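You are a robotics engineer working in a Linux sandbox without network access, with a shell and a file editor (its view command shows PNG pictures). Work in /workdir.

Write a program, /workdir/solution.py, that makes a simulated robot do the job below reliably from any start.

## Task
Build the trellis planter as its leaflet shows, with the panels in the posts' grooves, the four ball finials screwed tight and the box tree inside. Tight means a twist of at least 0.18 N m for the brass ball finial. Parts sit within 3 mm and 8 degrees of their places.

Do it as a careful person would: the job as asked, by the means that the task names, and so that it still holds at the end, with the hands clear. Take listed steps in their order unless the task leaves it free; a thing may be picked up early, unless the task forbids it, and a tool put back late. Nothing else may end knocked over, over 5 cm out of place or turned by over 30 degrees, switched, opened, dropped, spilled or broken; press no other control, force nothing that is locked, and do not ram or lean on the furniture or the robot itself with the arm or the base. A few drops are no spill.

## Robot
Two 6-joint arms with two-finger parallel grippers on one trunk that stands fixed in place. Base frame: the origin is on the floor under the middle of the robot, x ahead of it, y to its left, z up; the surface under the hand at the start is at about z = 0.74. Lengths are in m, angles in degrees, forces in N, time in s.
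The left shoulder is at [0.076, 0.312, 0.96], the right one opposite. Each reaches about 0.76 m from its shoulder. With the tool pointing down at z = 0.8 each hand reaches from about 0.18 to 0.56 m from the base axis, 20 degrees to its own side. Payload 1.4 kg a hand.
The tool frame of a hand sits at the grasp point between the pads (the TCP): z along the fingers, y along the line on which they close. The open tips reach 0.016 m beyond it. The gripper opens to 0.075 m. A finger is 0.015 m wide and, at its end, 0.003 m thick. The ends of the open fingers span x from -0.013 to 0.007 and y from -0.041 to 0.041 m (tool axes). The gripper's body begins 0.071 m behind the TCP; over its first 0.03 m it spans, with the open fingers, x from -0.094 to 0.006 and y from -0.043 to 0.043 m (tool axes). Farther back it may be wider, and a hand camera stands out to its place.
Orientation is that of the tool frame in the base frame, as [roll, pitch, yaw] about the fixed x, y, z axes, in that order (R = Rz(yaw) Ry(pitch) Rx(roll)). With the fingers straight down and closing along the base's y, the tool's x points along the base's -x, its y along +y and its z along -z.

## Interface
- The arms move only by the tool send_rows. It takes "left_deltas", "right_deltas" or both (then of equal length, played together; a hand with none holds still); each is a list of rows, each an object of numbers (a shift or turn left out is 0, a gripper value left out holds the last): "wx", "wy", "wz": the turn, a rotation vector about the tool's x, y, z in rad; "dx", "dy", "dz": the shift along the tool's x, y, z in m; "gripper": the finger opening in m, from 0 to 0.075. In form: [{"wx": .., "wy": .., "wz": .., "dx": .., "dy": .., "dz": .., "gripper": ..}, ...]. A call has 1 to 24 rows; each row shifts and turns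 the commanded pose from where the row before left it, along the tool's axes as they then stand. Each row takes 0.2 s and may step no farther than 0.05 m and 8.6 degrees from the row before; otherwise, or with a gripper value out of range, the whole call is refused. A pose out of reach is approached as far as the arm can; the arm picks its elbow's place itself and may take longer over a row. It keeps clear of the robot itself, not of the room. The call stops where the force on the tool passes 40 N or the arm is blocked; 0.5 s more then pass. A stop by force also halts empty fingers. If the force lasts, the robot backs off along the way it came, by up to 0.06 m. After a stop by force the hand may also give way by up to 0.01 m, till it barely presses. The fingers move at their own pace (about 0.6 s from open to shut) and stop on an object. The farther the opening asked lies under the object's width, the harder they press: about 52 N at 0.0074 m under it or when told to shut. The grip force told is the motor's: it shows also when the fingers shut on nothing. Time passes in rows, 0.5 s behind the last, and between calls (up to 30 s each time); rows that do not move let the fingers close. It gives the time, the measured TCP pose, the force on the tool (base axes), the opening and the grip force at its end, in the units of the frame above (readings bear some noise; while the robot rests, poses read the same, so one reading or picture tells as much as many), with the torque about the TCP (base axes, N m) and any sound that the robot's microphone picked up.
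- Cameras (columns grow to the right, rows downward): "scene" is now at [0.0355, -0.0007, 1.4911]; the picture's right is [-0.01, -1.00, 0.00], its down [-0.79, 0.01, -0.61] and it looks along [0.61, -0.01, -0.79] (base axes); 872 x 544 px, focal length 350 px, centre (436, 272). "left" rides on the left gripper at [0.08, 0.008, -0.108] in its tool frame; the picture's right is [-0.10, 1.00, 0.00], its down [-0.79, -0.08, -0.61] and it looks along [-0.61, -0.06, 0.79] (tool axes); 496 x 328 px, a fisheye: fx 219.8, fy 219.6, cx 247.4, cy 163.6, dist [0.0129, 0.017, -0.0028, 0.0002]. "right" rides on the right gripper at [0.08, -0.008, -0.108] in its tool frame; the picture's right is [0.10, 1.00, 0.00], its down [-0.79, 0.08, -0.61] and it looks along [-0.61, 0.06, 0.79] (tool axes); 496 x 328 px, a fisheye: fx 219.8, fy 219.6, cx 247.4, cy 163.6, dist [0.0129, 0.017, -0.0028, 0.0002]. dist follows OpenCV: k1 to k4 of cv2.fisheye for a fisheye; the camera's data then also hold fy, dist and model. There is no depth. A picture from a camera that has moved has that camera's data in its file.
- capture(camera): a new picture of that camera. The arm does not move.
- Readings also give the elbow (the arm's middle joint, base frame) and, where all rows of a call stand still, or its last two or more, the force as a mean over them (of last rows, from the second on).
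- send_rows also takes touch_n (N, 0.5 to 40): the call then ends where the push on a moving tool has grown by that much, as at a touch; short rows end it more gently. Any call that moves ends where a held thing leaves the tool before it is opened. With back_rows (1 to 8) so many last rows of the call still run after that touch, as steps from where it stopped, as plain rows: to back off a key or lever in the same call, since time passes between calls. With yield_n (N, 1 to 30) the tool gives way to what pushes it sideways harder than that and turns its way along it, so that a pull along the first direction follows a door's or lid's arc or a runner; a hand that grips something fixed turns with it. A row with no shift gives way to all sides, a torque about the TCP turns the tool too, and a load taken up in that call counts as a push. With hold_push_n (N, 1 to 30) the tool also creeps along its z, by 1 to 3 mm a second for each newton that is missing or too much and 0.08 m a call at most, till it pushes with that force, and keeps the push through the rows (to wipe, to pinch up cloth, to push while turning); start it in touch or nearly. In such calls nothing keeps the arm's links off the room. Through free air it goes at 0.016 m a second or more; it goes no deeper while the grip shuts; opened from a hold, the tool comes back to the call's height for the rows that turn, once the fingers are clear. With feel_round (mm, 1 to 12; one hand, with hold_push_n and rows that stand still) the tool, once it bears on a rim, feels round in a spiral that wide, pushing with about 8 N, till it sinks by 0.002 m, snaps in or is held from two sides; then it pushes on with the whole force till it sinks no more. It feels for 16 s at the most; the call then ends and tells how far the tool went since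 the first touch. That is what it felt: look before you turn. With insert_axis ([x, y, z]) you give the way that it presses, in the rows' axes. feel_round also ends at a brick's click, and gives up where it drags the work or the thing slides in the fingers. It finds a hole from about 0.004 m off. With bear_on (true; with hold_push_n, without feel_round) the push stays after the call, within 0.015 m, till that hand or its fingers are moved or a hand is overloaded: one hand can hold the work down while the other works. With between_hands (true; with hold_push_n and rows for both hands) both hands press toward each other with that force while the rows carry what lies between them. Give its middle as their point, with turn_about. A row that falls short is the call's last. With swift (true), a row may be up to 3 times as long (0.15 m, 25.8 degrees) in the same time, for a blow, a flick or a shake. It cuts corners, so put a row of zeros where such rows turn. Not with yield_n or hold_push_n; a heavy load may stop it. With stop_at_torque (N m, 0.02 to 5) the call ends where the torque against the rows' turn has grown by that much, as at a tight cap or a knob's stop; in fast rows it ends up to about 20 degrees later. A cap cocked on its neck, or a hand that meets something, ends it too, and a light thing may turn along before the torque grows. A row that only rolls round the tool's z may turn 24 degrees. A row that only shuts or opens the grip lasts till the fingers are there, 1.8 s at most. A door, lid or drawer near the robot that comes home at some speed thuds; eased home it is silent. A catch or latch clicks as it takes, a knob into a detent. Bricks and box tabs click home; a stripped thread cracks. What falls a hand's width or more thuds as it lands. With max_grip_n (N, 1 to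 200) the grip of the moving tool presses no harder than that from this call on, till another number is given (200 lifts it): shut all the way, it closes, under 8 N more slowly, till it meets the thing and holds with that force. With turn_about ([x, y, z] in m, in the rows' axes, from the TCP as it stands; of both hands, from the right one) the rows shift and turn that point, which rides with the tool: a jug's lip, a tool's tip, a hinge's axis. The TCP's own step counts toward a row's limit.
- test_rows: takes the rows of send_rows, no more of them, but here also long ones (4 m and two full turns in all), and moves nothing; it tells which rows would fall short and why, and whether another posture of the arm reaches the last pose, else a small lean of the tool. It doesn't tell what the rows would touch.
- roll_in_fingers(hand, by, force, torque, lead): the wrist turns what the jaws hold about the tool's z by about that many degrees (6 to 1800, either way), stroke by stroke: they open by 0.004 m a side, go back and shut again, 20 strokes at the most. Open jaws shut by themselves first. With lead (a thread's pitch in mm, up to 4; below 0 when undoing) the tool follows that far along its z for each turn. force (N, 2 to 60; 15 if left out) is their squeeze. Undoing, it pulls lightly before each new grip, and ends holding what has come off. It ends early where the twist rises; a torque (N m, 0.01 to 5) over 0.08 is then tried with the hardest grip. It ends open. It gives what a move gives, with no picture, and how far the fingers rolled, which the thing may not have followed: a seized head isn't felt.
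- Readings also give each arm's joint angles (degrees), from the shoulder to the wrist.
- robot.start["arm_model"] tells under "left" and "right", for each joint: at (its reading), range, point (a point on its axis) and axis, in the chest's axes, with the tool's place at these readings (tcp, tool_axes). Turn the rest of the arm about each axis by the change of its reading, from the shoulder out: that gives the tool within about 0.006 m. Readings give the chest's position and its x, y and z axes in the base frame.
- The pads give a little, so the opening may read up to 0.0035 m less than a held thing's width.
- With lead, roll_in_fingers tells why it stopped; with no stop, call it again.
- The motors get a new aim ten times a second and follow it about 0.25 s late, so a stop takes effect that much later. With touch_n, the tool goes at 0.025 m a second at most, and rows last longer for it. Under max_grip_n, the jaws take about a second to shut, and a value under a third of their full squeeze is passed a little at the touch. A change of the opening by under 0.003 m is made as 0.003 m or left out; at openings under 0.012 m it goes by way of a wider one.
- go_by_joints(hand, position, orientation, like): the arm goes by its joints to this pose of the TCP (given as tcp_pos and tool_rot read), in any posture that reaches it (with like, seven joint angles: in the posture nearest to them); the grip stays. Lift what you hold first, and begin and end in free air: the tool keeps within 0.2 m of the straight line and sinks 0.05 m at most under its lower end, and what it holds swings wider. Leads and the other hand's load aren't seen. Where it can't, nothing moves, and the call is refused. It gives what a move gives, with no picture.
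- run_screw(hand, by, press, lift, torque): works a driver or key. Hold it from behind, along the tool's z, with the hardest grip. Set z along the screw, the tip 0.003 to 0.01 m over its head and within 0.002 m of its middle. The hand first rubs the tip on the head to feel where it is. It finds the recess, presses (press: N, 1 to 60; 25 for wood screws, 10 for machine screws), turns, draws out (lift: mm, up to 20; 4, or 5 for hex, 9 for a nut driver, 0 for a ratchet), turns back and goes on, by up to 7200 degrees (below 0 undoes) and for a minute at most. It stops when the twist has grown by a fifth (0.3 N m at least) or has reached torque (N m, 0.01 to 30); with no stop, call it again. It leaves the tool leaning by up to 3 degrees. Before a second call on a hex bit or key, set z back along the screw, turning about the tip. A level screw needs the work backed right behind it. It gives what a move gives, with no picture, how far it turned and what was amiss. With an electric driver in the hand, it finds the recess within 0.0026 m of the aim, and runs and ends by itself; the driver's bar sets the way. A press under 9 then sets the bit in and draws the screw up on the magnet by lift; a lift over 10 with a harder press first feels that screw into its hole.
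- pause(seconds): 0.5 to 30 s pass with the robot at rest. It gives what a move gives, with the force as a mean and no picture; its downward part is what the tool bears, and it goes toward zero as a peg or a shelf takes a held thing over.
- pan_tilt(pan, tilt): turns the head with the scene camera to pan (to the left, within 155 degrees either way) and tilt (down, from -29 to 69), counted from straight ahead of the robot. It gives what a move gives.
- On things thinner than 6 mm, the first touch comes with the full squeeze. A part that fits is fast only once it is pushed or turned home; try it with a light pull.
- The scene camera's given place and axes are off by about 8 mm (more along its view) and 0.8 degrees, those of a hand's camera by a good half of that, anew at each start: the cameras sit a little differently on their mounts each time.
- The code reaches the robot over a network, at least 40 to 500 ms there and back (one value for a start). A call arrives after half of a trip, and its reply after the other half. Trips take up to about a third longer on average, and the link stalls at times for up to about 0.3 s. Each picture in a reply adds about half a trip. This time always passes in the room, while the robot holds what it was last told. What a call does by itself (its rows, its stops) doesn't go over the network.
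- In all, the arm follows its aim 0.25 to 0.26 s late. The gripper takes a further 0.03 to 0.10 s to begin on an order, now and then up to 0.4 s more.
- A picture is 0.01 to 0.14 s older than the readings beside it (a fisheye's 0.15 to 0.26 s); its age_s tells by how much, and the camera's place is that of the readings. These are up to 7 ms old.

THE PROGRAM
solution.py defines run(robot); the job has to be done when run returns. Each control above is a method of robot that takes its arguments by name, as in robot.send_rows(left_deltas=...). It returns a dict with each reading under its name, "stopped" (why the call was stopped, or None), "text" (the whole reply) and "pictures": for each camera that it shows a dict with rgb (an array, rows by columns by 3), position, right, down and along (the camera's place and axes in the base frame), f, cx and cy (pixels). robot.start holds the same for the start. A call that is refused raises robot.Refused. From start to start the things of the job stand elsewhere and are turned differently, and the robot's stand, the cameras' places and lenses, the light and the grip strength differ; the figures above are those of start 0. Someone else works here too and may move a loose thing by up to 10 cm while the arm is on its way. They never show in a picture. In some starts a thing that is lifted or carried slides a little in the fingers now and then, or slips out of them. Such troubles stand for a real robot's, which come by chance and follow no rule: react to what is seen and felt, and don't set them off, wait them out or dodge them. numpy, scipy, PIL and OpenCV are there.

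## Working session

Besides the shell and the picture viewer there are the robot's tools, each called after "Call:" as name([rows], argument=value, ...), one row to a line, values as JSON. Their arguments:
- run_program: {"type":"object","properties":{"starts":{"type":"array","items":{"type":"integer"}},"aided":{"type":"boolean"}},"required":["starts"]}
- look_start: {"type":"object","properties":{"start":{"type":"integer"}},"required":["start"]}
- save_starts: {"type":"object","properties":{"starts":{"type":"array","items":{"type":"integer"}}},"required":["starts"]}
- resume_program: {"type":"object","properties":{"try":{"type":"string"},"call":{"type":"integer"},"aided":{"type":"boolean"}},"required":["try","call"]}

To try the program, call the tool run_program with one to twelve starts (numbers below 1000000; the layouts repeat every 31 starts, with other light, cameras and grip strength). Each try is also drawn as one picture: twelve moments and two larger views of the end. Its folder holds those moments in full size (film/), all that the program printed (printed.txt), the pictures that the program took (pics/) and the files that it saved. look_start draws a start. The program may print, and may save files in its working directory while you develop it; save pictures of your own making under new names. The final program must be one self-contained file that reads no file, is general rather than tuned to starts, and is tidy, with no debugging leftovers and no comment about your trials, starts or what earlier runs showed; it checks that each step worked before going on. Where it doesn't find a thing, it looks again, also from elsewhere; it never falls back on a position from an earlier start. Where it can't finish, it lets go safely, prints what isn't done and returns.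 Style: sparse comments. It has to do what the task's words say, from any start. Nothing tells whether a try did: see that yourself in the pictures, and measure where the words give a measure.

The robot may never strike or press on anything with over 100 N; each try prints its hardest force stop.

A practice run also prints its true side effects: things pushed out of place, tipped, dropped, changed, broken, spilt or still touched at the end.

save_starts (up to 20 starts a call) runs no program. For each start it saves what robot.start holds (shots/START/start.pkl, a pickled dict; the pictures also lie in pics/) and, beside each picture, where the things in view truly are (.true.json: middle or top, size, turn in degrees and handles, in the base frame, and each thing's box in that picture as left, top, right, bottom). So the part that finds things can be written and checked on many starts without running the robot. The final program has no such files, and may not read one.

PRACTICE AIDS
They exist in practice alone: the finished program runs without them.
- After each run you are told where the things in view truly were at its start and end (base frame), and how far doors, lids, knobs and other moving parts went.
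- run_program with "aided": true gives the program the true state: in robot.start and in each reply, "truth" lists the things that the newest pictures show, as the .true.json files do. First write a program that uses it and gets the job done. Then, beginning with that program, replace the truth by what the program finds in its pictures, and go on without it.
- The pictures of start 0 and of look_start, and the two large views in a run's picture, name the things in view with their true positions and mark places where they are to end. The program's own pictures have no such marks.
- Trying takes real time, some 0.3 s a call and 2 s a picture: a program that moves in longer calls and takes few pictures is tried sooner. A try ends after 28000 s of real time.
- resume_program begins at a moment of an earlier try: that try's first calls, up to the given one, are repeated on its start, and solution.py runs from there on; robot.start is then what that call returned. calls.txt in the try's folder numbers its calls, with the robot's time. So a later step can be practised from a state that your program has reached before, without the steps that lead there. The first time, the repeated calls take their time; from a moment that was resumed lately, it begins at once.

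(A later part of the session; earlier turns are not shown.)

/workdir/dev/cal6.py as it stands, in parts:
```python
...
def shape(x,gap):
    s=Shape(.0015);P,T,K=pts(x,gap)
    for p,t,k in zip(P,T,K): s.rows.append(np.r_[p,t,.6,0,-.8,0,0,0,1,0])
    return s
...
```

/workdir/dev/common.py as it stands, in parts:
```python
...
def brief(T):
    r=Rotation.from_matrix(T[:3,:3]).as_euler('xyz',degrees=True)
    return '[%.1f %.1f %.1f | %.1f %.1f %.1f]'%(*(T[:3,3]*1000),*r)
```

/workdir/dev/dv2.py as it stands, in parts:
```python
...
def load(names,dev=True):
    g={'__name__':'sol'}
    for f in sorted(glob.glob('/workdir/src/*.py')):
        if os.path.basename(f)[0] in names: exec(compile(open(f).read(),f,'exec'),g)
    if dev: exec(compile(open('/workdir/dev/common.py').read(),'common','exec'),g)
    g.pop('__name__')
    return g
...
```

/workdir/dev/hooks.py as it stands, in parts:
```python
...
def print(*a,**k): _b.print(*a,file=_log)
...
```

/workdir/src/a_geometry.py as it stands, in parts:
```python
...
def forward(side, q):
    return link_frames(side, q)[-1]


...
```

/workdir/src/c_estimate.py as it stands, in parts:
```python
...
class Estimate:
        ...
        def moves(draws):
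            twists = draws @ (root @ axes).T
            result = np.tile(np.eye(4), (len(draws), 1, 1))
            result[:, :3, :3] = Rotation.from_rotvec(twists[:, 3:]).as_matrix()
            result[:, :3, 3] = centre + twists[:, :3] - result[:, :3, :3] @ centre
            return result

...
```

```bash
cd /workdir; ls runs/026_start45 | grep -v look | head -50; ls runs/026_start45/pics | tail -8; tail -5 runs/026_start45/calls.txt | cut -c1-300; cat dev/dv2.py; cat > dev/t8.py <<'E'
from dv2 import *
globals().update(load('abcdefg'))
np.set_printoptions(suppress=True,linewidth=200,precision=1)
mv=pickle.load(open('/workdir/runs/026_start%s/moves.pkl'%sys.argv[1],'rb'))
for m in mv:
    if int(sys.argv[2])<=m['n']<=int(sys.argv[3]):
        s=m['side'];print(m['n'],s,m['k'],'start',m['start'],'goal',m['path'][-1],'end',m['end'],len(m['path']))
        print('    ',brief(forward(s,m['start'])),brief(forward(s,m['path'][-1])),brief(forward(s,m['end'])),m['force'])
E
cd dev; python t8.py 45 430 452; python t8.py 44 505 530
```

```text
calls.txt
film
film.png
log.txt
moves.pkl
pics
printed.txt
solution.py
state_base.bin
state_finial1.bin
state_finial2.bin
state_finial3.bin
state_finial4.bin
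state_panel1.bin
state_panel2.bin
state_panel3.bin
state_panel4.bin
state_post1.bin
state_post2.bin
state_post3.bin
state_post4.bin
state_prepare.bin
state_rim.bin
497_scene.json
497_scene.png
500_scene.json
500_scene.png
501_left.json
501_left.png
502_right.json
502_right.png
446 976.7 s capture
447 977.2 s capture
448 977.7 s capture
449 980.5 s send_rows
450 981.5 s go_by_joints
import glob,pickle,json,sys,os,gzip,io
import cv2,numpy as np
def load(names,dev=True):
    g={'__name__':'sol'}
    for f in sorted(glob.glob('/workdir/src/*.py')):
        if os.path.basename(f)[0] in names: exec(compile(open(f).read(),f,'exec'),g)
    if dev: exec(compile(open('/workdir/dev/common.py').read(),'common','exec'),g)
    g.pop('__name__')
    return g
def mosaic(ims, cols, out=None):
    h=max(i.shape[0] for i in ims); w=max(i.shape[1] for i in ims)
    rows=(len(ims)+cols-1)//cols
    M=np.zeros((rows*h,cols*w,3),np.uint8)
    for k,i in enumerate(ims):
        M[(k//cols)*h:(k//cols)*h+i.shape[0],(k%cols)*w:(k%cols)*w+i.shape[1]]=i
    if out: cv2.imwrite(out,M)
    return M
def truth(st):
    th={}
    for t in json.load(open(f'/workdir/shots/{st}/pics/000_scene.true.json'))['things']: th.setdefault(t['name'],[]).append(t)
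    return th
np.set_printoptions(suppress=True,linewidth=190,precision=2)
432 right {} start [47.7 49.1 53.8 62.4 89.8  0.1] goal [47.7 50.  45.4 70.  89.8  0.1] end [47.7 50.1 44.9 70.4 89.7  0.1] 5
     [389.0 63.2 893.0 | 179.7 14.7 -132.4] [389.0 63.2 923.0 | 179.7 14.7 -132.4] [388.9 63.1 924.1 | 179.7 14.6 -132.4] [ 1.3  2.3  1.3  0.   0.  -0. ]
434 right {} start [47.7 50.2 45.  70.4 89.8  0.1] goal [47.7 52.1 37.  76.5 89.8  0.1] end [47.7 51.8 37.1 76.2 89.8  0. ] 6
     [388.8 62.9 923.1 | 179.8 14.5 -132.3] [388.8 62.9 942.7 | 179.8 14.5 -132.3] [389.2 63.4 944.2 | 179.7 14.8 -132.3] [-0.3 -0.2  0.   0.   0.  -0.1]
440 right {} start [-14.   60.9  33.6  73.4  90.2  -0.9] goal [-14.   59.1  29.2  79.6  90.2  -0.9] end [-14.   59.3  32.1  75.6  90.2  -0.9] 5
     [551.6 -423.8 884.6 | -179.6 12.1 166.9] [541.9 -421.4 918.5 | -179.6 12.1 166.9] [549.1 -423.2 904.5 | -179.6 12.9 166.9] [-5.4  1.  -2.6 -0.  -0.1  0. ]
441 right {'opening': None} start [-14.   59.3  32.1  75.6  90.2  -0.9] goal [-37.8   4.1 100.3  75.6  90.  -12.8] end [-37.8   3.9  98.9  75.7  89.9 -13. ] 14
     [549.1 -423.2 904.5 | -179.6 12.9 166.9] [250.0 -460.0 980.0 | -180.0 0.0 155.0] [254.8 -463.2 986.3 | -179.8 1.6 155.2] [ 1.1 -1.2  0.8  0.   0.   0. ]
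507 right {} start [48.3 30.5 87.2 62.9 90.7 20. ] goal [48.3 29.2 82.2 69.1 90.7 20. ] end [48.3 29.  82.6 68.6 90.7 20. ] 5
     [286.6 -26.0 887.0 | -179.2 -0.2 -151.7] [286.6 -26.0 917.0 | -179.2 -0.2 -151.7] [286.7 -26.0 916.3 | -179.3 0.0 -151.7] [ 0.  -0.3 -0.4  0.  -0.   0. ]
508 right {} start [48.3 29.  82.6 68.6 90.7 20. ] goal [48.3 28.4 77.7 74.1 90.7 20. ] end [48.3 28.2 77.9 73.9 90.7 20. ] 5
     [286.7 -26.0 916.3 | -179.3 0.0 -151.7] [286.7 -26.0 941.4 | -179.3 0.0 -151.7] [286.9 -26.2 941.9 | -179.3 0.2 -151.7] [0.8 1.1 0.2 0.  0.  0. ]
509 right {'opening': 0.045} start [48.3 28.2 77.9 73.9 90.7 20. ] goal [40.  41.4 57.1 82.  90.   0. ] end [40.  41.3 56.8 82.1 90.1  0.3] 6
     [286.9 -26.2 941.9 | -179.3 0.2 -151.7] [366.3 -43.2 941.1 | -180.0 -0.5 -140.0] [366.9 -42.6 943.3 | -179.9 -0.1 -140.3] [-0.6 -0.1 -0.9 -0.  -0.  -0. ]
510 right {'opening': 0.045} start [40.  41.3 56.8 82.1 90.1  0.3] goal [40.  55.  40.7 84.9 90.   0. ] end [40.  53.9 42.2 84.3 90.  -0.1] 6
     [366.9 -42.6 943.3 | -179.9 -0.1 -140.3] [397.0 -17.5 907.5 | -180.0 -0.5 -140.0] [395.3 -18.7 909.6 | 179.9 -0.3 -139.9] [-3.4 -1.8 -0.9 -0.   0.   0. ]
512 right {'free': False} start [40.1 54.4 42.  84.4 89.9 -0.3] goal [39.9 55.1 43.9 81.6 90.   0.3] end [39.9 55.7 43.  81.9 90.   0.1] 6
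     [395.0 -18.2 906.7 | 179.9 -0.7 -139.7] [398.5 -16.3 892.6 | -180.0 -0.5 -140.4] [399.7 -15.7 891.4 | 180.0 -0.6 -140.2] [-1.  -0.6 -1.1  0.   0.  -0. ]
517 right {'opening': 0.045} start [ 35.3  38.8  75.4  66.9  90.  104. ] goal [39.9 55.9 39.  85.6 90.   0.3] end [39.8 55.1 40.7 84.5 89.9  0.2] 25
     [394.1 -11.2 879.7 | -178.9 0.3 111.3] [398.5 -16.3 907.1 | -180.0 -0.5 -140.4] [398.2 -17.4 905.8 | 179.9 -0.4 -140.4] [-2.2 -1.8  0.9  0.  -0.   0. ]
519 right {'free': False} start [39.8 55.2 40.7 84.5 89.9  0.2] goal [40.  55.6 42.8 82.  90.  -0. ] end [39.9 55.9 43.1 81.6 90.   0.1] 5
     [398.4 -17.3 904.7 | 179.9 -0.5 -140.4] [399.4 -15.2 892.2 | -180.0 -0.5 -140.0] [400.1 -15.5 889.3 | -180.0 -0.6 -140.2] [ 2.   0.8  0.7 -0.   0.   0. ]
520 right {'free': False} start [39.9 55.9 43.1 81.6 90.   0.1] goal [40.  55.6 42.8 82.  90.  -0. ] end [39.9 55.6 42.2 82.5 90.   0. ] 4
     [400.1 -15.5 889.3 | -180.0 -0.6 -140.2] [399.4 -15.2 892.2 | -180.0 -0.5 -140.0] [400.0 -15.4 895.3 | -180.0 -0.3 -140.1] [-2.1 -0.7 -0.6  0.   0.   0. ]
521 right {'free': False} start [39.9 55.6 42.2 82.5 90.   0. ] goal [40.  55.6 42.8 82.  90.  -0. ] end [40.  56.  42.4 81.9 90.   0. ] 4
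     [400.0 -15.4 895.3 | -180.0 -0.3 -140.1] [399.4 -15.2 892.2 | -180.0 -0.5 -140.0] [400.9 -14.4 891.2 | -180.0 -0.3 -140.1] [-2.9 -1.6 -0.6  0.  -0.1  0. ]
530 right {} start [39.5 55.3 40.7 84.4 89.9  5.4] goal [39.4 41.8 56.7 81.9 89.9  5.3] end [39.4 41.8 56.8 81.6 90.   5.3] 6
     [398.0 -16.1 904.1 | 180.0 -0.4 -145.9] [367.4 -41.8 940.0 | 180.0 -0.4 -145.9] [368.5 -41.3 939.0 | 180.0 -0.2 -145.9] [-1.6 -0.9 -1.3  0.  -0.  -0. ]
```

```bash
cd /workdir; grep -n "gaps" runs/026_start45/log.txt | head -1 | tr ')' '\n' | cut -c1-100 | tail -12; ls runs/026_start45/pics | grep png | tail -14; python - <<'E'
import cv2,glob
fs=sorted(glob.glob('/workdir/runs/026_start45/pics/*.png'))[-11:]
print(fs)
sc=[f for f in fs if 'scene' in f];rt=[f for f in fs if 'right' in f]
a=cv2.imread(sc[0]);b=cv2.imread(rt[0]);b=cv2.resize(b,None,fx=544/328,fy=544/328)
cv2.imwrite('/workdir/v/a.png',cv2.hconcat([a,b]))
E
```

```text
, ('ner post', [0.283, -0.03, 0.809], -3.0, 0
, ('ner post', [0.394, -0.037, 0.809], 86.0, 0
, ('is panel', [0.286, 0.025, 0.808], -93.0, 0
, (' top rim', [0.342, 0.022, 0.857], -94.0, 0
, ('box tree', [0.676, -0.191, 0.838], -80.0, 0
, ('l finial', [0.283, -0.03, 0.884], -25.0, 0
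, ('l finial', [0.394, -0.037, 0.884], -74.0, 0
, ('l finial', [0.401, 0.075, 0.884], -15.0, 0
, ('l finial', [0.603, -0.413, 0.756], -53.0, 0
, ('rim rest', [0.515, -0.203, 0.748], -88.0, 0
, ('drip pan', [0.433, 0.555, 0.75], -90.0, 0
]
468_right.png
470_right.png
474_right.png
479_right.png
481_right.png
483_right.png
487_right.png
491_scene.png
492_left.png
493_right.png
497_scene.png
500_scene.png
501_left.png
502_right.png
['/workdir/runs/026_start45/pics/479_right.png', '/workdir/runs/026_start45/pics/481_right.png', '/workdir/runs/026_start45/pics/483_right.png', '/workdir/runs/026_start45/pics/487_right.png', '/workdir/runs/026_start45/pics/491_scene.png', '/workdir/runs/026_start45/pics/492_left.png', '/workdir/runs/026_start45/pics/493_right.png', '/workdir/runs/026_start45/pics/497_scene.png', '/workdir/runs/026_start45/pics/500_scene.png', '/workdir/runs/026_start45/pics/501_left.png', '/workdir/runs/026_start45/pics/502_right.png']
```

View /workdir/v/a.png

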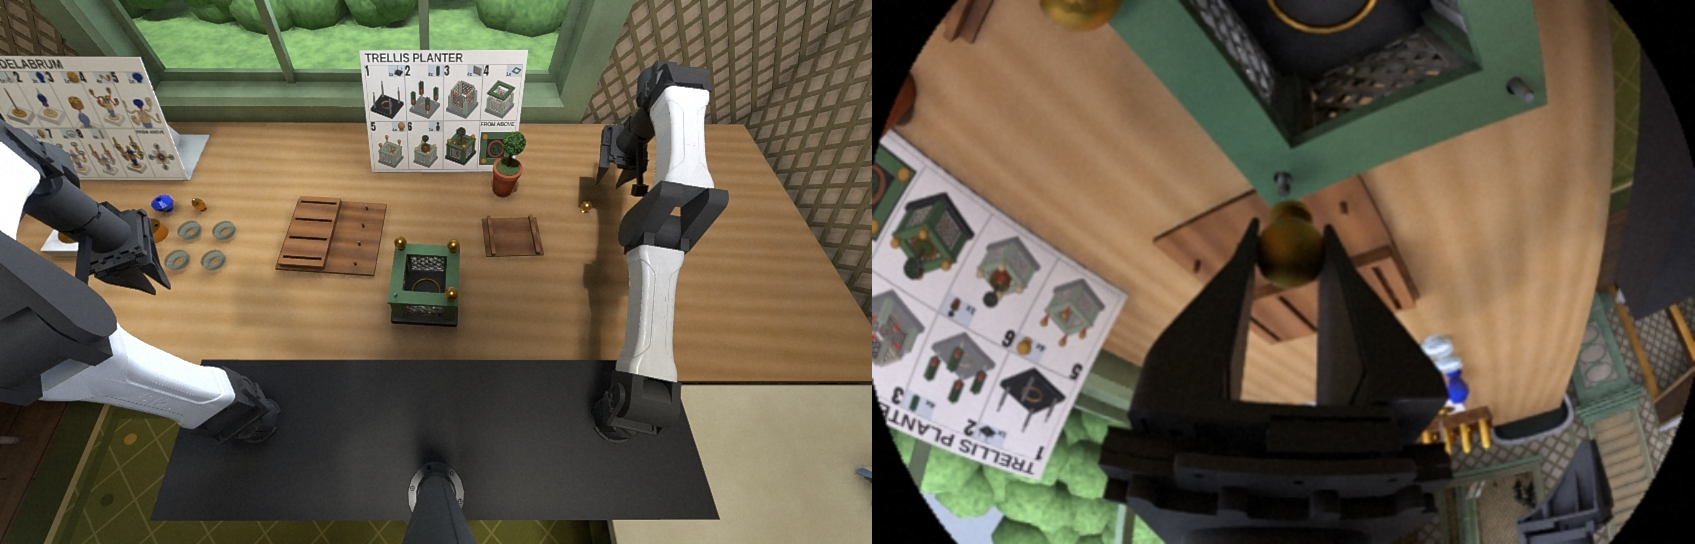

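```bash
cd /workdir/dev; cat > t9.py <<'E'
from dv2 import *
globals().update(load('abcdefg'))
np.set_printoptions(suppress=True,linewidth=200,precision=1)
rows=[]
for f in sorted(glob.glob('/workdir/runs/02[346]*/moves.pkl')):
    for m in pickle.load(open(f,'rb')):
        g=m['path'][-1]
        if g[2]<36 and m['k'].get('free',True): rows.append((g[2],f[14:25],m['n'],m['side'][0],g,m['end']-g,m['sag'],m['held']))
rows.sort(key=lambda r:r[0])
print(len(rows))
for r in rows[:50]: print(*r[1:])
E
python t9.py; cat /workdir/runs/026_start45/pics/492_left.json | head -30;
```

```text
109
024_start35 456 r [-6.1 59.1 24.  82.6 90.  -0.2] [ 0.   0.6 -0.1  0.7 -0.   0. ] [-0.  -0.2 -0.1 -0.1 -0.   0. ] finial
023_start9/ 205 l [ 8.2 54.6 24.5 81.7 94.5 12.1] [-0.   1.1 -0.2 -0.4  0.  -0. ] [ 0.  -0.2 -0.3  0.   0.1  0.1] post
024_start43 203 l [11.6 54.7 24.8 75.8 92.6  5.2] [-0. -0. -1. -0.  0. -0.] [ 0.  -0.3  0.1 -0.2  0.   0.1] post
026_start47 448 r [-10.3  55.7  24.9  69.   89.9  -0.1] [-0.  -1.5  1.4 -1.4  0.  -0. ] [-0.1  0.1 -0.6  0.3 -0.   0. ] finial
023_start29 204 l [  9.1  63.6  24.9  60.7 107.5  26.5] [ 0.1 -1.3  1.5 -0.  -0.1  0. ] [-0.1 -0.1 -0.2  0.  -0.2 -0.1] None
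024_start35 446 r [-6.1 58.3 25.2 81.5 90.  -0. ] [ 0.   0.7 -1.   1.   0.6 -0.2] [-0.  -0.1 -0.1 -0.1 -0.   0. ] None
026_start52 594 r [ 6.9 43.9 25.3 71.2 90.3  0.3] [ 0.  -0.3  0.2 -1.2  0.  -0. ] [ 0.  -0.3 -0.3  0.   0.  -0. ] tree
026_start48 674 r [ 9.5 43.7 25.3 70.8 89.8 -0.4] [-0.  -0.8  2.5 -1.4  0.1 -0.1] [-0.1 -0.3 -0.3 -0.   0.  -0.1] tree
026_start46 438 r [50.1 58.1 25.3 81.7 89.9 -0.2] [-0.  -0.  -0.9 -0.1 -0.  -0. ] [ 0.  -0.1 -0.3 -0.   0.  -0.1] None
026_start44 16 l [29.5 61.3 25.6 73.1 92.   5.4] [-0.1  0.9  0.7  0.1  0.   0. ] [0. 0. 0. 0. 0. 0.] None
023_start29 185 l [ 10.8  54.5  25.8  78.6 103.6  30.8] [-0.   0.7 -0.9 -0.1  0.   0.1] [-0.1  0.1 -0.5  0.1 -0.1 -0. ] post
023_start3/ 16 l [ 22.7  61.1  26.1  73.3  85.7 -11.8] [-0.  -0.7  2.4 -0.9 -0.2 -0.2] [0. 0. 0. 0. 0. 0.] None
026_start44 466 r [ -8.9  54.2  26.3  72.3  76.7 -24.2] [ 0.   0.8  0.5 -0.1 -0.  -0. ] [-0.  -0.1 -0.4 -0.1 -0.   0. ] finial
023_start29 175 l [ 10.6  61.3  26.4  71.  103.3  30.3] [ 0.  -1.1  0.5 -0.5 -0.1 -0.3] [-0.1 -0.1 -0.4  0.1 -0.1 -0.1] None
026_start47 627 r [ 4.9 43.1 26.4 71.  89.8 -0. ] [ 0.   1.1 -4.   1.5  0.  -0. ] [-0.  -0.2 -0.1 -0.3 -0.  -0. ] tree
023_start29 218 l [  9.   62.9  26.4  60.  107.5  26.9] [-0.   0.4 -1.9 -0.4  0.1 -0.1] [-0.2  0.1 -0.5  0.  -0.1 -0.1] None
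026_start44 192 l [  7.8  55.4  26.5  68.2 108.6  28.4] [-0.   0.6 -0.5  0.5 -0.1  0.1] [ 0.  -0.4 -0.  -0.2  0.1  0.1] post
024_start43 337 l [  1.7  67.1  26.6  77.6  89.6 -94.9] [ 0.1  0.2 -1.1  0.4 -0.1 -0. ] [-0.1 -0.3 -0.1 -0.  -0.   0.1] None
024_start39 662 r [ 2.7 47.1 26.7 55.7 90.3  0.4] [ 0.   1.4 -5.8  1.4 -0.   0. ] [-0.1 -0.2 -0.3 -0.1 -0.   0. ] tree
024_start38 184 l [ 2.8 60.4 26.7 83.  91.9  9.6] [-0.   1.   0.1 -2.5 -0.2 -0.1] [-0.  -0.1 -0.2  0.  -0.1  0. ] None
026_start44 321 l [-10.2  68.3  26.8  79.7  71.3 -75.2] [-0.  -0.4  1.5 -0.7  0.   0.1] [ 0.1 -0.3 -0.3  0.   0.1  0. ] panel
024_start35 216 l [ 2.  53.3 26.8 81.7 99.3 25. ] [-0.   0.1 -1.7  0.6  0.1 -0.1] [-0.  -0.5 -0.  -0.1 -0.   0.1] post
024_start38 420 r [48.7 56.4 26.9 82.3 89.8  0.1] [-0.1 -0.9  0.5 -0.6 -0.6 -0.1] [-0.  -0.3 -0.1 -0.  -0.  -0. ] finial
024_start35 205 l [ 1.7 60.6 26.9 74.4 98.9 24.7] [-0.   3.9 -6.   3.9 -0.1 -0.3] [-0.  -0.2 -0.2 -0.  -0.1  0. ] None
026_start53 447 r [-7.5 60.3 27.  77.9 89.9 -0.2] [-0.  -0.8 -0.6  0.   0.  -0. ] [ 0.  -0.4  0.  -0.1  0.   0.1] None
026_start46 643 r [ 8.8 42.7 27.  71.6 90.2  0.1] [-0.  -0.3  1.1 -0.7 -0.  -0.1] [-0.  -0.3 -0.2 -0.1  0.  -0. ] tree
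026_start51 19 l [23.1 60.5 27.3 72.5 86.6 -9.4] [-0.   0.9  0.8 -1.  -0.1  0.2] [-0.   0.  -0.1  0.   0.   0. ] None
024_start38 606 r [ 9.3 43.  27.3 68.6 89.9 -0.2] [-0.  -0.4  0.5 -1.2  0.  -0.1] [ 0.  -0.1 -0.5  0.1 -0.  -0. ] tree
026_start53 426 r [-14.3  56.2  27.4  81.8  89.8  -0.4] [ 0.  -1.   0.9 -0.8  0.   0. ] [ 0.  -0.6  0.1 -0.2  0.   0.1] finial
024_start36 207 l [  7.9  54.   27.8  70.8 102.6  22.2] [ 0.1 -0.5  0.4 -0.5  0.1  0.2] [-0.  -0.4  0.1 -0.2 -0.   0.1] post
023_start29 229 l [  9.3  55.1  28.   65.7 107.6  26.8] [-0.   1.1 -0.7 -0.1  0.   0. ] [-0.2  0.1 -0.3  0.2 -0.1 -0.1] post
024_start32 436 r [50.  55.9 28.1 82.5 89.9 -0. ] [ 0.  -0.6  1.1 -0.6 -0.4  0.4] [-0.1 -0.2 -0.2 -0.  -0.  -0.1] finial
023_start29 427 r [50.5 56.8 28.2 79.2 89.7  0.2] [ 0.  -0.2  1.7 -0.6 -0.   0. ] [ 0.  -0.1 -0.1  0.  -0.  -0. ] None
026_start53 651 r [11.3 42.3 28.2 69.7 90.2  0.1] [ 0.   0.4 -0.2 -0.6 -0.  -0. ] [-0.  -0.3 -0.2 -0.2  0.1 -0.1] tree
023_start0/ 239 l [ 1.5 53.9 28.4 68.  86.6 -6.5] [ 0.  -0.3  0.3 -0.2  0.  -0. ] [ 0.  -0.2 -0.4  0.   0.  -0. ] post
023_start29 214 l [  9.   61.6  28.6  59.7 107.5  26.6] [-0.   0.1  1.2 -1.2 -0.  -0.1] [-0.2  0.1 -0.3 -0.1 -0.1 -0.1] None
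024_start36 197 l [  7.8  60.9  28.6  62.8 102.5  22.3] [ 0.  -0.4  0.3 -0.3 -0.1  0.1] [ 0.  -0.3  0.  -0.2 -0.   0.1] None
026_start48 461 r [-11.2  56.5  28.6  79.9  90.    0. ] [ 0.1  1.2  0.9 -1.3  0.3  0. ] [-0.1 -0.1 -0.5  0.3  0.   0.1] None
023_start3/ 220 l [ 5.2 52.1 28.8 80.3 97.6 21. ] [-0.  -0.9  1.4 -1.  -0.  -0. ] [ 0.  -0.3 -0.1 -0.  -0.  -0. ] post
024_start35 667 r [ 7.9 50.1 28.9 39.5 90.3  0.1] [ 0.   0.8 -2.   0.2 -0.   0. ] [-0.  -0.3 -0.2 -0.  -0.  -0. ] tree
026_start44 315 l [-10.2  67.5  28.9  77.8  71.2 -75.3] [-0.   1.2  0.4  0.   0.1  0.2] [ 0.1 -0.3 -0.3  0.   0.1  0. ] None
026_start53 440 r [-7.2 54.  29.  82.1 90.  -0. ] [-0.1  0.2 -0.4  0.   0.5  0.1] [ 0.  -0.3 -0.2  0.   0.   0.1] None
026_start45 203 l [13.1 52.8 29.2 73.1 93.9  8.1] [-0.   0.3 -0.8  0.4  0.  -0. ] [ 0.  -0.2 -0.3 -0.   0.1 -0. ] post
024_start38 452 r [-2.2 52.9 29.2 82.8 89.9 -0.3] [ 0.   2.4 -1.4  0.5  0.   0.1] [-0.  -0.2 -0.3  0.  -0.  -0. ] finial
026_start45 440 r [-14.   59.1  29.2  79.6  90.2  -0.9] [-0.   0.2  2.8 -3.9  0.  -0. ] [-0.  -0.1 -0.3  0.1 -0.1 -0.1] None
024_start39 501 r [49.3 55.4 29.3 80.6 89.9 -0. ] [ 0.   0.2 -1.   0.7 -0.1 -0.1] [-0.  -0.2 -0.5  0.3 -0.  -0. ] finial
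024_start43 343 l [  1.6  66.5  29.3  77.1  89.6 -94.9] [-0.   0.3 -0.3  0.2  0.   0. ] [-0.1 -0.2 -0.  -0.  -0.   0.1] panel
026_start44 162 l [  8.8  51.9  29.4  82.1 101.2  32.2] [-0.   1.9 -2.3  1.   0.   0. ] [ 0.  -0.2 -0.4  0.   0.   0.1] post
023_start29 337 l [ -9.3  65.5  29.6  76.5  92.2 102.7] [-0.  -0.6  1.4 -0.7  0.2 -0.1] [-0.2  0.1 -0.4  0.3 -0.1 -0.1] None
023_start29 16 r [27.1 60.5 29.6 61.  98.3 14.6] [ 0.1  0.7 -0.4 -0.7  0.1  0.1] [0. 0. 0. 0. 0. 0.] None
{"position": [0.1731, 0.4396, 1.0857], "right": [-0.3232, 0.9457, 0.0317], "down": [0.7318, 0.2286, 0.6421], "along": [0.6, 0.2308, -0.7659], "f": 219.8, "cx": 247.4, "cy": 163.6, "fy": 219.6, "dist": [0.0129, 0.017, -0.0028, 0.0002], "model": "fisheye", "age_s": 0.222}
```

```bash
cd /workdir; ls runs/026_start45/film; python - <<'E'
import cv2,glob
fs=sorted(glob.glob('/workdir/runs/026_start45/film/*.png'))
for f in fs[-3:]: print(f,cv2.imread(f).shape)
a=cv2.imread(fs[-1]);b=cv2.imread(fs[-2])
h=600
cv2.imwrite('/workdir/v/a.png',cv2.hconcat([cv2.resize(i,None,fx=h/i.shape[0],fy=h/i.shape[0]) for i in (a,b)]))
E
```

```text
00_0s.png
01_35s.png
02_74s.png
03_131s.png
04_191s.png
05_263s.png
06_367s.png
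07_511s.png
08_672s.png
09_832s.png
10_958s.png
11_982s.png
/workdir/runs/026_start45/film/09_832s.png (400, 640, 3)
/workdir/runs/026_start45/film/10_958s.png (400, 640, 3)
/workdir/runs/026_start45/film/11_982s.png (400, 640, 3)
```

View /workdir/v/a.png

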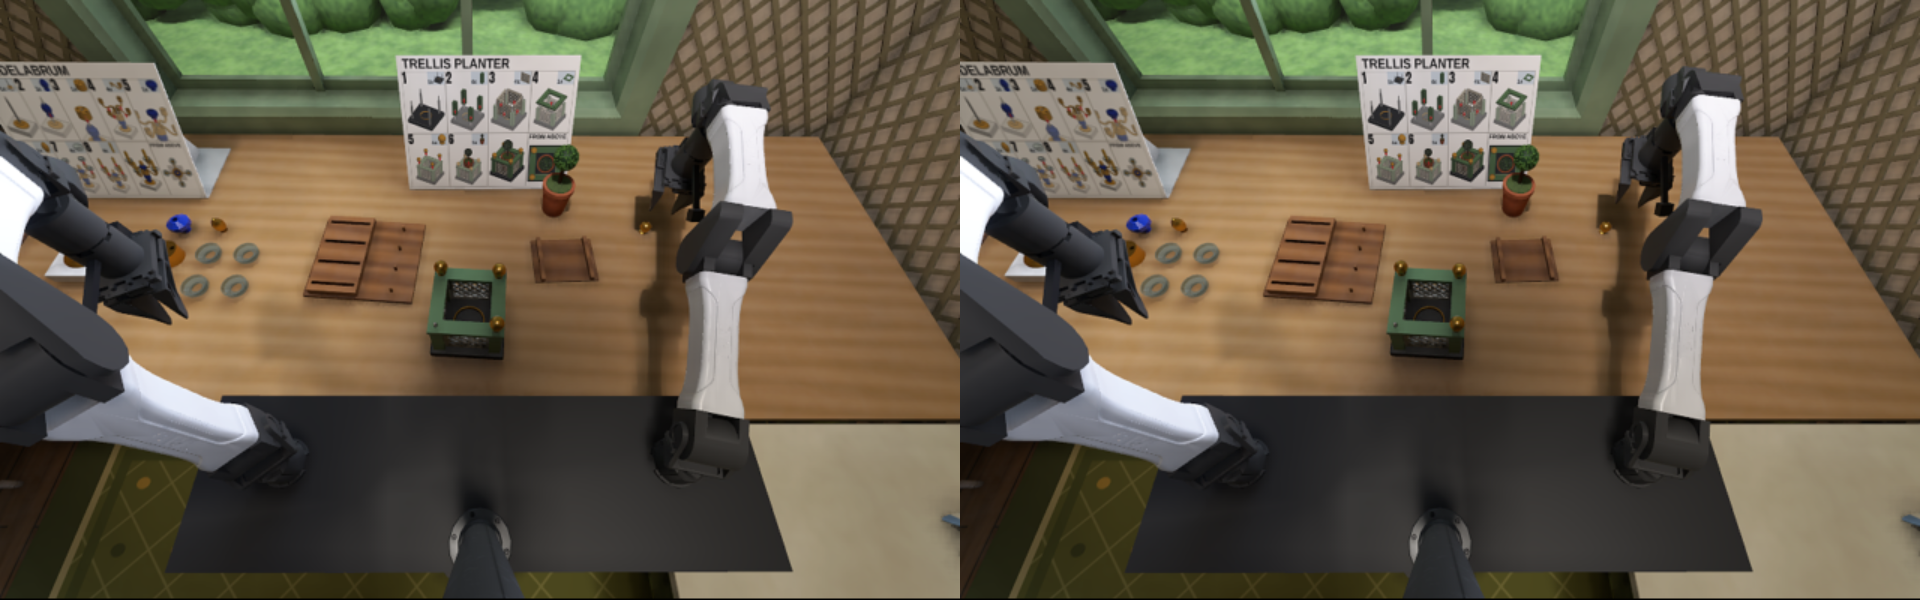

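```bash
cd /workdir/dev; cat > t9.py <<'E'
from dv2 import *
globals().update(load('abcdefg'))
np.set_printoptions(suppress=True,linewidth=200,precision=1)
rows=[]
for f in sorted(glob.glob('/workdir/runs/02[346]*/moves.pkl')):
    for m in pickle.load(open(f,'rb')):
        g=m['path'][-1];s=m['side']
        if m['k'].get('free',True):
            e=(forward(s,m['end'])[:3,3]-forward(s,g)[:3,3])*1000
            rows.append((-np.linalg.norm(e),f[14:25],m['n'],m['side'][0],g,e,m['held'],(forward(s,g)[:3,3]*1000),m['force'][:3]))
rows.sort(key=lambda r:r[0])
print(len(rows))
for r in rows[:22]: print(*r[1:])
print()
for r in sorted([r for r in rows if r[1]=='026_start45' and r[3]=='r' and r[7][0]>450],key=lambda r:r[2]): print(*r[1:])
E
python t9.py
```

```text
4245
024_start39 42 l [33.  47.5 70.9 43.6 98.8 25.5] [ 3.  35.3 17.7] None [479.4  35.7 832.9] [1.5 7.6 9.7]
024_start39 40 l [32.5 47.5 68.1 46.2 98.6 24.5] [ 0.2 27.2 12. ] None [484.   37.4 844.9] [1.3 5.1 9. ]
026_start51 41 l [23.1 57.8 32.4 70.1 86.6 -9.3] [ -8.   3. -22.] None [545.3  89.7 918.7] [0.1 0.3 0. ]
026_start51 30 l [23.3 57.8 32.4 70.1 86.7 -9.1] [ -4.1   2.5 -22.4] None [544.9  88.6 918.7] [ 0.2  1.  -0.8]
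024_start39 662 r [ 2.7 47.1 26.7 55.7 90.3  0.4] [ 3.5  0.4 20. ] tree [ 648.7 -272.2 1079.1] [ 1.3 -0.3 -1. ]
026_start45 440 r [-14.   59.1  29.2  79.6  90.2  -0.9] [  7.2  -1.8 -14. ] None [ 541.9 -421.4  918.5] [-5.4  1.  -2.6]
026_start44 313 l [-10.3  65.5  29.9  78.7  71.2 -75.4] [ -5.7  -0.7 -13.9] None [577.9 381.  860.8] [-0.9 -0.2 -1.2]
026_start48 461 r [-11.2  56.5  28.6  79.9  90.    0. ] [  2.1  -0.6 -14.1] None [ 549.4 -396.8  942.8] [ 4.3 -0.2  0.8]
024_start38 452 r [-2.2 52.9 29.2 82.8 89.9 -0.3] [  1.9  -0.  -13.7] finial [ 544.7 -318.3  969.1] [ 4.1  0.1 -0.3]
023_start3/ 492 r [48.8 52.6 44.3 70.9 90.  -0.2] [  1.6   0.9 -13.2] finial [381.3  66.9 906.2] [-0.2  0.2 -9.6]
024_start37 298 l [47.  39.9 59.1 80.5 90.7 44.9] [ 7.1 -2.7 11. ] panel [319.2 -20.8 942.6] [-1.   1.5  2.8]
024_start38 184 l [ 2.8 60.4 26.7 83.  91.9  9.6] [ 9.8 -0.7 -8.8] None [549.1 274.4 918.2] [ 3.  -0.3  0.1]
026_start48 472 r [-11.9  55.2  29.6  80.5  89.8  -0.7] [  2.8  -0.7 -12.6] finial [ 543.1 -401.5  948.8] [ 0.9  0.4 -0.8]
026_start44 315 l [-10.2  67.5  28.9  77.8  71.2 -75.3] [ -4.1  -0.3 -12.1] None [582.  380.7 848.8] [5.  1.2 0.3]
023_start3/ 460 r [49.1 50.7 47.8 68.1 90.1 -0.3] [  1.3   1.4 -12.3] finial [380.2  68.7 906.3] [-2.4 -1.6 -9. ]
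023_start3/ 452 r [49.  51.3 46.8 68.1 90.2 -0.1] [ -0.6  -0.9 -11.9] finial [383.1  70.6 906.2] [-0.5 -0.7 -5.3]
026_start44 16 l [29.5 61.3 25.6 73.1 92.   5.4] [ -2.2   2.2 -11.5] None [525.1  38.3 918.7] [ 0.2 -1.4 -0.4]
023_start3/ 476 r [48.9 53.7 42.5 71.  90.  -0.1] [ -0.9  -1.7 -11.7] finial [384.2  71.8 906. ] [-2.7 -4.1 -9.1]
026_start51 19 l [23.1 60.5 27.3 72.5 86.6 -9.4] [  0.7  -0.5 -11.7] None [548.5  88.2 918.7] [-2.5  0.6 -1.5]
023_start3/ 484 r [49.2 52.7 44.1 70.7 90.  -0. ] [  1.4  -0.4 -11.6] finial [380.   70.4 906.2] [ 2.1  1.  -8.1]
023_start3/ 468 r [49.  51.9 45.6 69.3 90.1 -0. ] [  0.5   0.3 -11.6] finial [382.3  69.7 906.1] [-0.2 -0.5 -7.7]
026_start51 32 l [22.9 49.5 64.7 46.2 86.5 -9.7] [ 5.6 -2.7  9.3] None [527.8  99.6 844.9] [ 1.5 -1.3  0.2]

026_start45 343 r [ 3.9 49.  49.3 81.7 90.   1.8] [0.5 0.6 1.7] None [ 485.3 -269.6  917. ] [-1.6  0.  -1.1]
026_start45 345 r [ 3.  56.4 61.5 62.1 90.   1.9] [-1.8  0.1  0.1] None [ 499.9 -275.8  804. ] [-3.9 -0.6  0.4]
026_start45 347 r [ 3.1 56.9 63.5 59.7 90.   2.1] [-0.5  0.3  1. ] None [ 498.  -274.8  792.1] [-3.7 -0.1  0.6]
026_start45 351 r [ 3.  56.5 63.  60.7 90.   1.7] [ 0.2 -0.  -2.8] rim [ 497.2 -275.6  797. ] [-0.2  0.4 -1.1]
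026_start45 353 r [ 3.  48.5 50.2 81.7 90.   1.7] [-0.9 -0.4 -2.7] rim [ 482.5 -276.4  917.1] [3.8 0.  0.4]
026_start45 412 r [-6.9 39.7 58.9 66.4 90.   0. ] [-2.4 -1.3 -0.4] None [ 516.3 -354.9  942.3] [ 0.9 -0.2  0.5]
026_start45 414 r [-7.5 45.9 82.6 36.5 89.8 -0.6] [0.7 0.8 0.1] None [ 514.5 -359.6  794.5] [ 0.1  0.  -0.2]
026_start45 416 r [-7.3 46.9 83.8 34.3 89.9 -0.4] [ 0.4 -0.2  0.1] None [ 513.7 -358.2  782.5] [-0.1 -0.1 -0.5]
026_start45 420 r [-7.3 46.4 83.3 35.3 89.8 -0.5] [-0.7  0.1 -2.8] finial [ 514.  -358.4  788.2] [-0.6 -0.3 -0.8]
026_start45 422 r [-7.3 39.3 58.3 67.5 89.8 -0.5] [ 0.4  0.  -1.2] finial [ 513.3 -358.3  947.9] [-0.5 -0.2 -1.7]
026_start45 440 r [-14.   59.1  29.2  79.6  90.2  -0.9] [  7.2  -1.8 -14. ] None [ 541.9 -421.4  918.5] [-5.4  1.  -2.6]
```

```bash
cd /workdir; for s in 49 50 51; do echo "#### $s"; grep -n -B7 TROUBLE runs/026_start$s/log.txt | cut -c1-200 | head -28; done
```

```text
#### 49
425-rolled 613.0 False 4.480555555555555 TRUE [ 55.  -56.  123.5] yaw 42 tilt 0
426-   look 280 call 511 base+finial+panel+post+rim 0.47 moved [-1.7 -0.6  0.1] [-0.   0.3  0. ] (1.2s)
427-   look 281 call 511 base+finial+panel+post+rim 0.48 moved [0. 0. 0.] [0. 0. 0.] (1.4s)
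428-   !! 513 roll_in_fingers the twist at the wrist rose to the torque asked for ['fingers rolled: 570.0', 'strokes: 6', 'stopped: the twist at the wrist rose to the torque asked for']
429-rolled 570.0 True 6.063888888888888 TRUE [ 55.  -56.  121.5] yaw -14 tilt 0
430-   look 282 call 517 base+finial+panel+post+rim 0.42 moved [0. 0. 0.] [0. 0. 0.] (1.3s)
431-   look 283 call 517 base+finial+panel+post+rim 0.39 moved [0. 0. 0.] [0. 0. 0.] (1.4s)
432:TROUBLE screw 1 the base is not where it was call 517
--
441-    raise Trouble(f'the {bodies[0].kind} is not where it was')
442-<run_path>.Trouble: the base is not where it was
443-gaps [0.0211, 0.045] truth [('ate base', [0.333, 0.023, 0.807], -89.0, 0), ('ner post', [0.389, 0.08, 0.809], -180.0, 0), ('is panel', [0.277, 0.023, 0.808], 90.0, 0), ('ner post', [0.276, 0.079, 
444-   look 284 call 524 base+finial+panel+post+rim 0.87 moved [0.  1.7 0.4] [-0.   0.  -2.8] (0.8s)
445-   look 285 call 524 tree 0.93 moved [ 2.8 -7.1 -0. ] [0. 0. 0.] (0.2s)
446-   look 286 call 527 base+finial+panel+post+rim 0.40 moved [0. 0. 0.] [0. 0. 0.] (1.1s)
447-   look 287 call 527 base+finial+panel+post+rim 0.45 moved [0. 0. 0.] [0. 0. 0.] (1.1s)
448:TROUBLE screw 1 the base is not where it was call 527
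--
461-   look 289 call 534 tree 0.92 moved [ 2.8 -7.  -0. ] [0. 0. 0.] (0.2s)
462-   look 290 call 537 base+finial+panel+post+rim 0.42 moved [-0.7  1.   0.3] [0.1 0.3 0.1] (1.3s)
463-   look 291 call 537 base+finial+panel+post+rim 0.42 moved [0. 0. 0.] [0. 0. 0.] (1.3s)
464-   !! 539 roll_in_fingers the twist at the wrist rose to the torque asked for ['fingers rolled: 4.0', 'strokes: 2', 'stopped: the twist at the wrist rose to the torque asked for']
465-rolled 4.0 True 6.074999999999999 TRUE [ 55.  -56.  121.5] yaw -14 tilt 0
466-   look 292 call 543 base+finial+panel+post+rim 0.41 moved [0. 0. 0.] [0. 0. 0.] (1.1s)
467-   look 293 call 543 base+finial+panel+post+rim 0.42 moved [0. 0. 0.] [0. 0. 0.] (1.3s)
468:TROUBLE screw 1 the base is not where it was call 543
#### 50
289-hover [1.5 0.5] [ 1.3  0.4 11.1] tilt 0.4 
290-felt [1.5 0.5] [ 1.4 -0.1  1.5] tilt 0.2 
291-   look 201 call 386 base+panel+post+rim 0.58 moved [1.2 0.4 1.2] [ 0.1 -0.1 -0.3] (1.0s)
292-   look 202 call 386 base+panel+post+rim 0.58 moved [0. 0. 0.] [0. 0. 0.] (1.2s)
293-   look 203 call 386 finial 0.41 moved [0. 0. 0.] [0. 0. 0.] (0.2s)
294-   look 204 call 386 finial 0.41 moved [0. 0. 0.] [0. 0. 0.] (0.2s)
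295-   look 205 call 386 finial 0.45 moved [0. 0. 0.] [0. 0. 0.] (0.2s)
296:TROUBLE finial 1 the finial is not where it was call 386
#### 51
10-   look 9 call 18 rim 0.92 moved [ 7.2 -0.9  0.4] [-0.  -0.1 -3. ] (0.2s)
11-   look 10 call 18 tree 0.95 moved [-0.8 -6.7 -0.3] [ 0. -0. -0.] (0.2s)
12-== base call 18
13-pull left [-56.0 56.0 75.0 | 180.0 20.0 180.0] 7 1.0 -33.09449809228176
14-   look 11 call 20 base 0.89 moved [50.2  0.2 50.6] [ 0.1 -9.7  0.8] (0.6s)
15-   look 12 call 22 base 0.28 moved [0. 0. 0.] [0. 0. 0.] (0.3s)
16-   look 13 call 22 base 0.40 moved [0. 0. 0.] [0. 0. 0.] (0.3s)
17:TROUBLE base the base is not where it was call 22
--
31-   look 16 call 29 rim 0.93 moved [4.5 2.7 0.2] [-0.  -0.1  2.9] (0.2s)
32-   look 17 call 29 tree 0.95 moved [ 4.4 -6.4 -0.1] [ 0.  0. -0.] (0.2s)
33-pull left [-56.0 56.0 75.0 | 180.0 20.0 180.0] 7 1.0 -32.898914183178164
34-   look 18 call 31 base 0.35 moved [0. 0. 0.] [0. 0. 0.] (0.3s)
35-   look 19 call 31 base 0.54 moved [-28.5  -4.8  -6.4] [-0.7  1.4  0.1] (0.3s)
36-   look 20 call 33 base 0.32 moved [0. 0. 0.] [0. 0. 0.] (0.3s)
37-   look 21 call 33 base 0.36 moved [0. 0. 0.] [0. 0. 0.] (0.3s)
38:TROUBLE base the base is not where it was call 33
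--
52-   look 24 call 40 rim 0.93 moved [ 5.  -3.8  0.1] [-0. -0.  3.] (0.2s)
53-   look 25 call 40 tree 0.95 moved [ 4.3 -5.5 -0. ] [ 0.  0. -0.] (0.2s)
54-pull left [-56.0 56.0 75.0 | 180.0 20.0 180.0] 7 1.0 -33.03096068025315
55-   look 26 call 42 base 0.37 moved [0. 0. 0.] [0. 0. 0.] (0.3s)
56-   look 27 call 42 base 0.88 moved [-19.2  -2.3 -16.1] [-0.2  2.4 -0.2] (0.3s)
57-   look 28 call 44 base 0.36 moved [0. 0. 0.] [0. 0. 0.] (0.3s)
58-   look 29 call 44 base 0.51 moved [0. 0. 0.] [0. 0. 0.] (0.3s)
59:TROUBLE base the base is not where it was call 44
```

```bash
cd /workdir/dev; python t8.py 51 15 46; ls ../runs/026_start51/*.pkl | xargs -n1 basename | tr '\n' ' '; grep errors ../runs/026_start5[01]/log.txt; python show.py 026_start51 11 12 19 20 27 28 -s 1.3 -c 3
```

```text
19 left {'opening': 0.04} start [-37.8   3.8 100.9  75.7  89.9 -13.2] goal [23.1 60.5 27.3 72.5 86.6 -9.4] end [23.1 61.4 28.1 71.5 86.5 -9.1] 19
     [247.7 458.3 979.2 | -179.9 -0.4 -155.3] [548.5 88.2 918.7 | -180.0 20.0 146.9] [549.1 87.8 907.0 | -179.7 19.2 147.2] [-2.5  0.6 -1.5 -0.1 -0.   0. ]
21 left {} start [ 23.1  63.6  31.2  75.8  87.9 -10.1] goal [23.3 55.4 53.8 51.  86.7 -9. ] end [23.2 55.3 52.5 51.5 86.7 -9. ] 5
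     [522.5 104.5 872.4 | -179.5 9.6 146.7] [544.7 88.6 844.9 | -180.0 20.0 147.2] [549.1 87.8 852.4 | 179.8 21.0 147.2] [ 2.5 -1.2 -0.2  0.1  0.   0.1]
26 left {} start [23.2 55.3 52.5 51.5 86.7 -9. ] goal [23.2 57.7 32.7 68.8 86.7 -9. ] end [23.2 56.9 33.1 68.4 86.7 -9. ] 7
     [549.1 87.8 852.4 | 179.8 21.0 147.2] [549.1 87.8 918.8 | 179.8 21.0 147.2] [550.2 87.3 924.3 | 179.7 21.8 147.2] [-3.8  2.3 -1.2 -0.  -0.1  0. ]
27 left {'opening': None} start [23.2 56.9 33.1 68.4 86.7 -9. ] goal [-37.8   4.1 100.3  75.6  90.  -12.8] end [-37.7   3.9 100.8  75.9  90.1 -13.1] 19
     [550.2 87.3 924.3 | 179.7 21.8 147.2] [250.0 460.0 980.0 | 180.0 0.0 -155.0] [247.3 457.8 979.4 | -179.9 -0.6 -155.3] [-0.1  0.3 -1.1 -0.   0.  -0. ]
30 left {'opening': 0.04} start [-37.7   3.9 100.8  75.9  90.1 -13. ] goal [23.3 57.8 32.4 70.1 86.7 -9.1] end [23.1 59.3 34.4 69.3 86.4 -8.9] 19
     [247.4 457.9 979.4 | -179.9 -0.6 -155.3] [544.9 88.6 918.7 | -180.0 20.0 147.1] [540.7 91.1 896.3 | -179.2 17.4 147.6] [ 0.2  1.  -0.8  0.  -0.  -0. ]
32 left {} start [23.  59.  33.7 68.8 86.6 -9.5] goal [22.9 49.5 64.7 46.2 86.5 -9.7] end [22.9 49.3 63.2 46.6 86.4 -9.8] 6
     [546.0 91.3 902.5 | -179.8 18.8 147.0] [527.8 99.6 844.9 | -180.0 20.0 146.9] [533.4 96.9 854.2 | 179.8 21.3 146.5] [ 1.5 -1.3  0.2  0.1 -0.  -0. ]
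37 left {} start [22.9 49.3 63.2 46.6 86.4 -9.8] goal [22.9 48.7 49.4 60.9 86.4 -9.8] end [22.9 48.8 48.8 61.  86.4 -9.8] 7
     [533.4 96.9 854.2 | 179.8 21.3 146.5] [533.4 96.9 918.8 | 179.8 21.3 146.5] [534.7 96.4 921.0 | 179.7 21.6 146.5] [-0.5 -0.4  0.2  0.  -0.   0. ]
38 left {'opening': None} start [22.9 48.8 48.8 61.  86.4 -9.8] goal [-37.8   4.1 100.3  75.6  90.  -12.8] end [-37.7   4.2 100.8  75.8  90.1 -13.1] 19
     [534.7 96.4 921.0 | 179.7 21.6 146.5] [250.0 460.0 980.0 | 180.0 0.0 -155.0] [247.7 458.3 978.1 | -179.9 -0.8 -155.4] [-0.8 -0.2 -0.4  0.   0.  -0. ]
41 left {'opening': 0.04} start [-37.7   4.2 100.8  75.8  90.1 -13.1] goal [23.1 57.8 32.4 70.1 86.6 -9.3] end [23.2 59.6 33.7 70.7 86.6 -9.1] 19
     [247.8 458.2 978.1 | -179.9 -0.8 -155.4] [545.3 89.7 918.7 | -180.0 20.0 147.0] [537.4 92.7 896.7 | -179.3 16.4 147.3] [ 0.1  0.3  0.  -0.   0.1 -0. ]
43 left {} start [23.3 58.6 32.6 70.3 86.5 -8.8] goal [23.3 53.6 57.2 49.5 86.7 -9.1] end [23.3 54.1 57.1 49.8 86.8 -9.3] 7
     [542.3 88.9 910.8 | -179.5 18.8 147.5] [539.4 91.0 844.7 | 180.0 20.0 147.0] [537.6 92.3 840.5 | 180.0 19.2 146.9] [ 3.1 -2.3  0.5 -0.   0.   0. ]
look001.pkl look002.pkl look003.pkl look004.pkl look005.pkl look006.pkl look007.pkl look008.pkl look009.pkl look010.pkl look011.pkl look012.pkl look014.pkl look015.pkl look016.pkl look017.pkl look018.pkl look019.pkl look020.pkl look022.pkl look023.pkl look024.pkl look025.pkl look026.pkl look027.pkl look028.pkl moves.pkl ../runs/026_start50/log.txt:left errors [-0.828  0.448 -0.418  1.137 -1.167 -1.103] friction [0.463 1.097 0.836 0.722 0.782 0.692] sag [-0.054 -0.481  0.321 -0.412 -0.133 -0.167]
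../runs/026_start50/log.txt:right errors [ 0.302 -0.432  0.388 -0.294  0.37   0.752] friction [0.453 1.188 0.962 0.798 0.702 0.631] sag [-0.02  -0.15  -0.177  0.016  0.012  0.022]
../runs/026_start51/log.txt:left errors [-0.048  1.517  2.043  3.841  1.446 -1.113] friction [0.434 0.963 1.373 0.776 0.649 0.514] sag [-0.005 -0.4   -0.228 -0.041  0.03   0.05 ]
../runs/026_start51/log.txt:right errors [0. 0. 0. 0. 0. 0.] friction [0.402 1.254 0.927 0.8   0.7   0.619] sag [-0.003 -0.008 -0.044  0.     0.     0.001]
```

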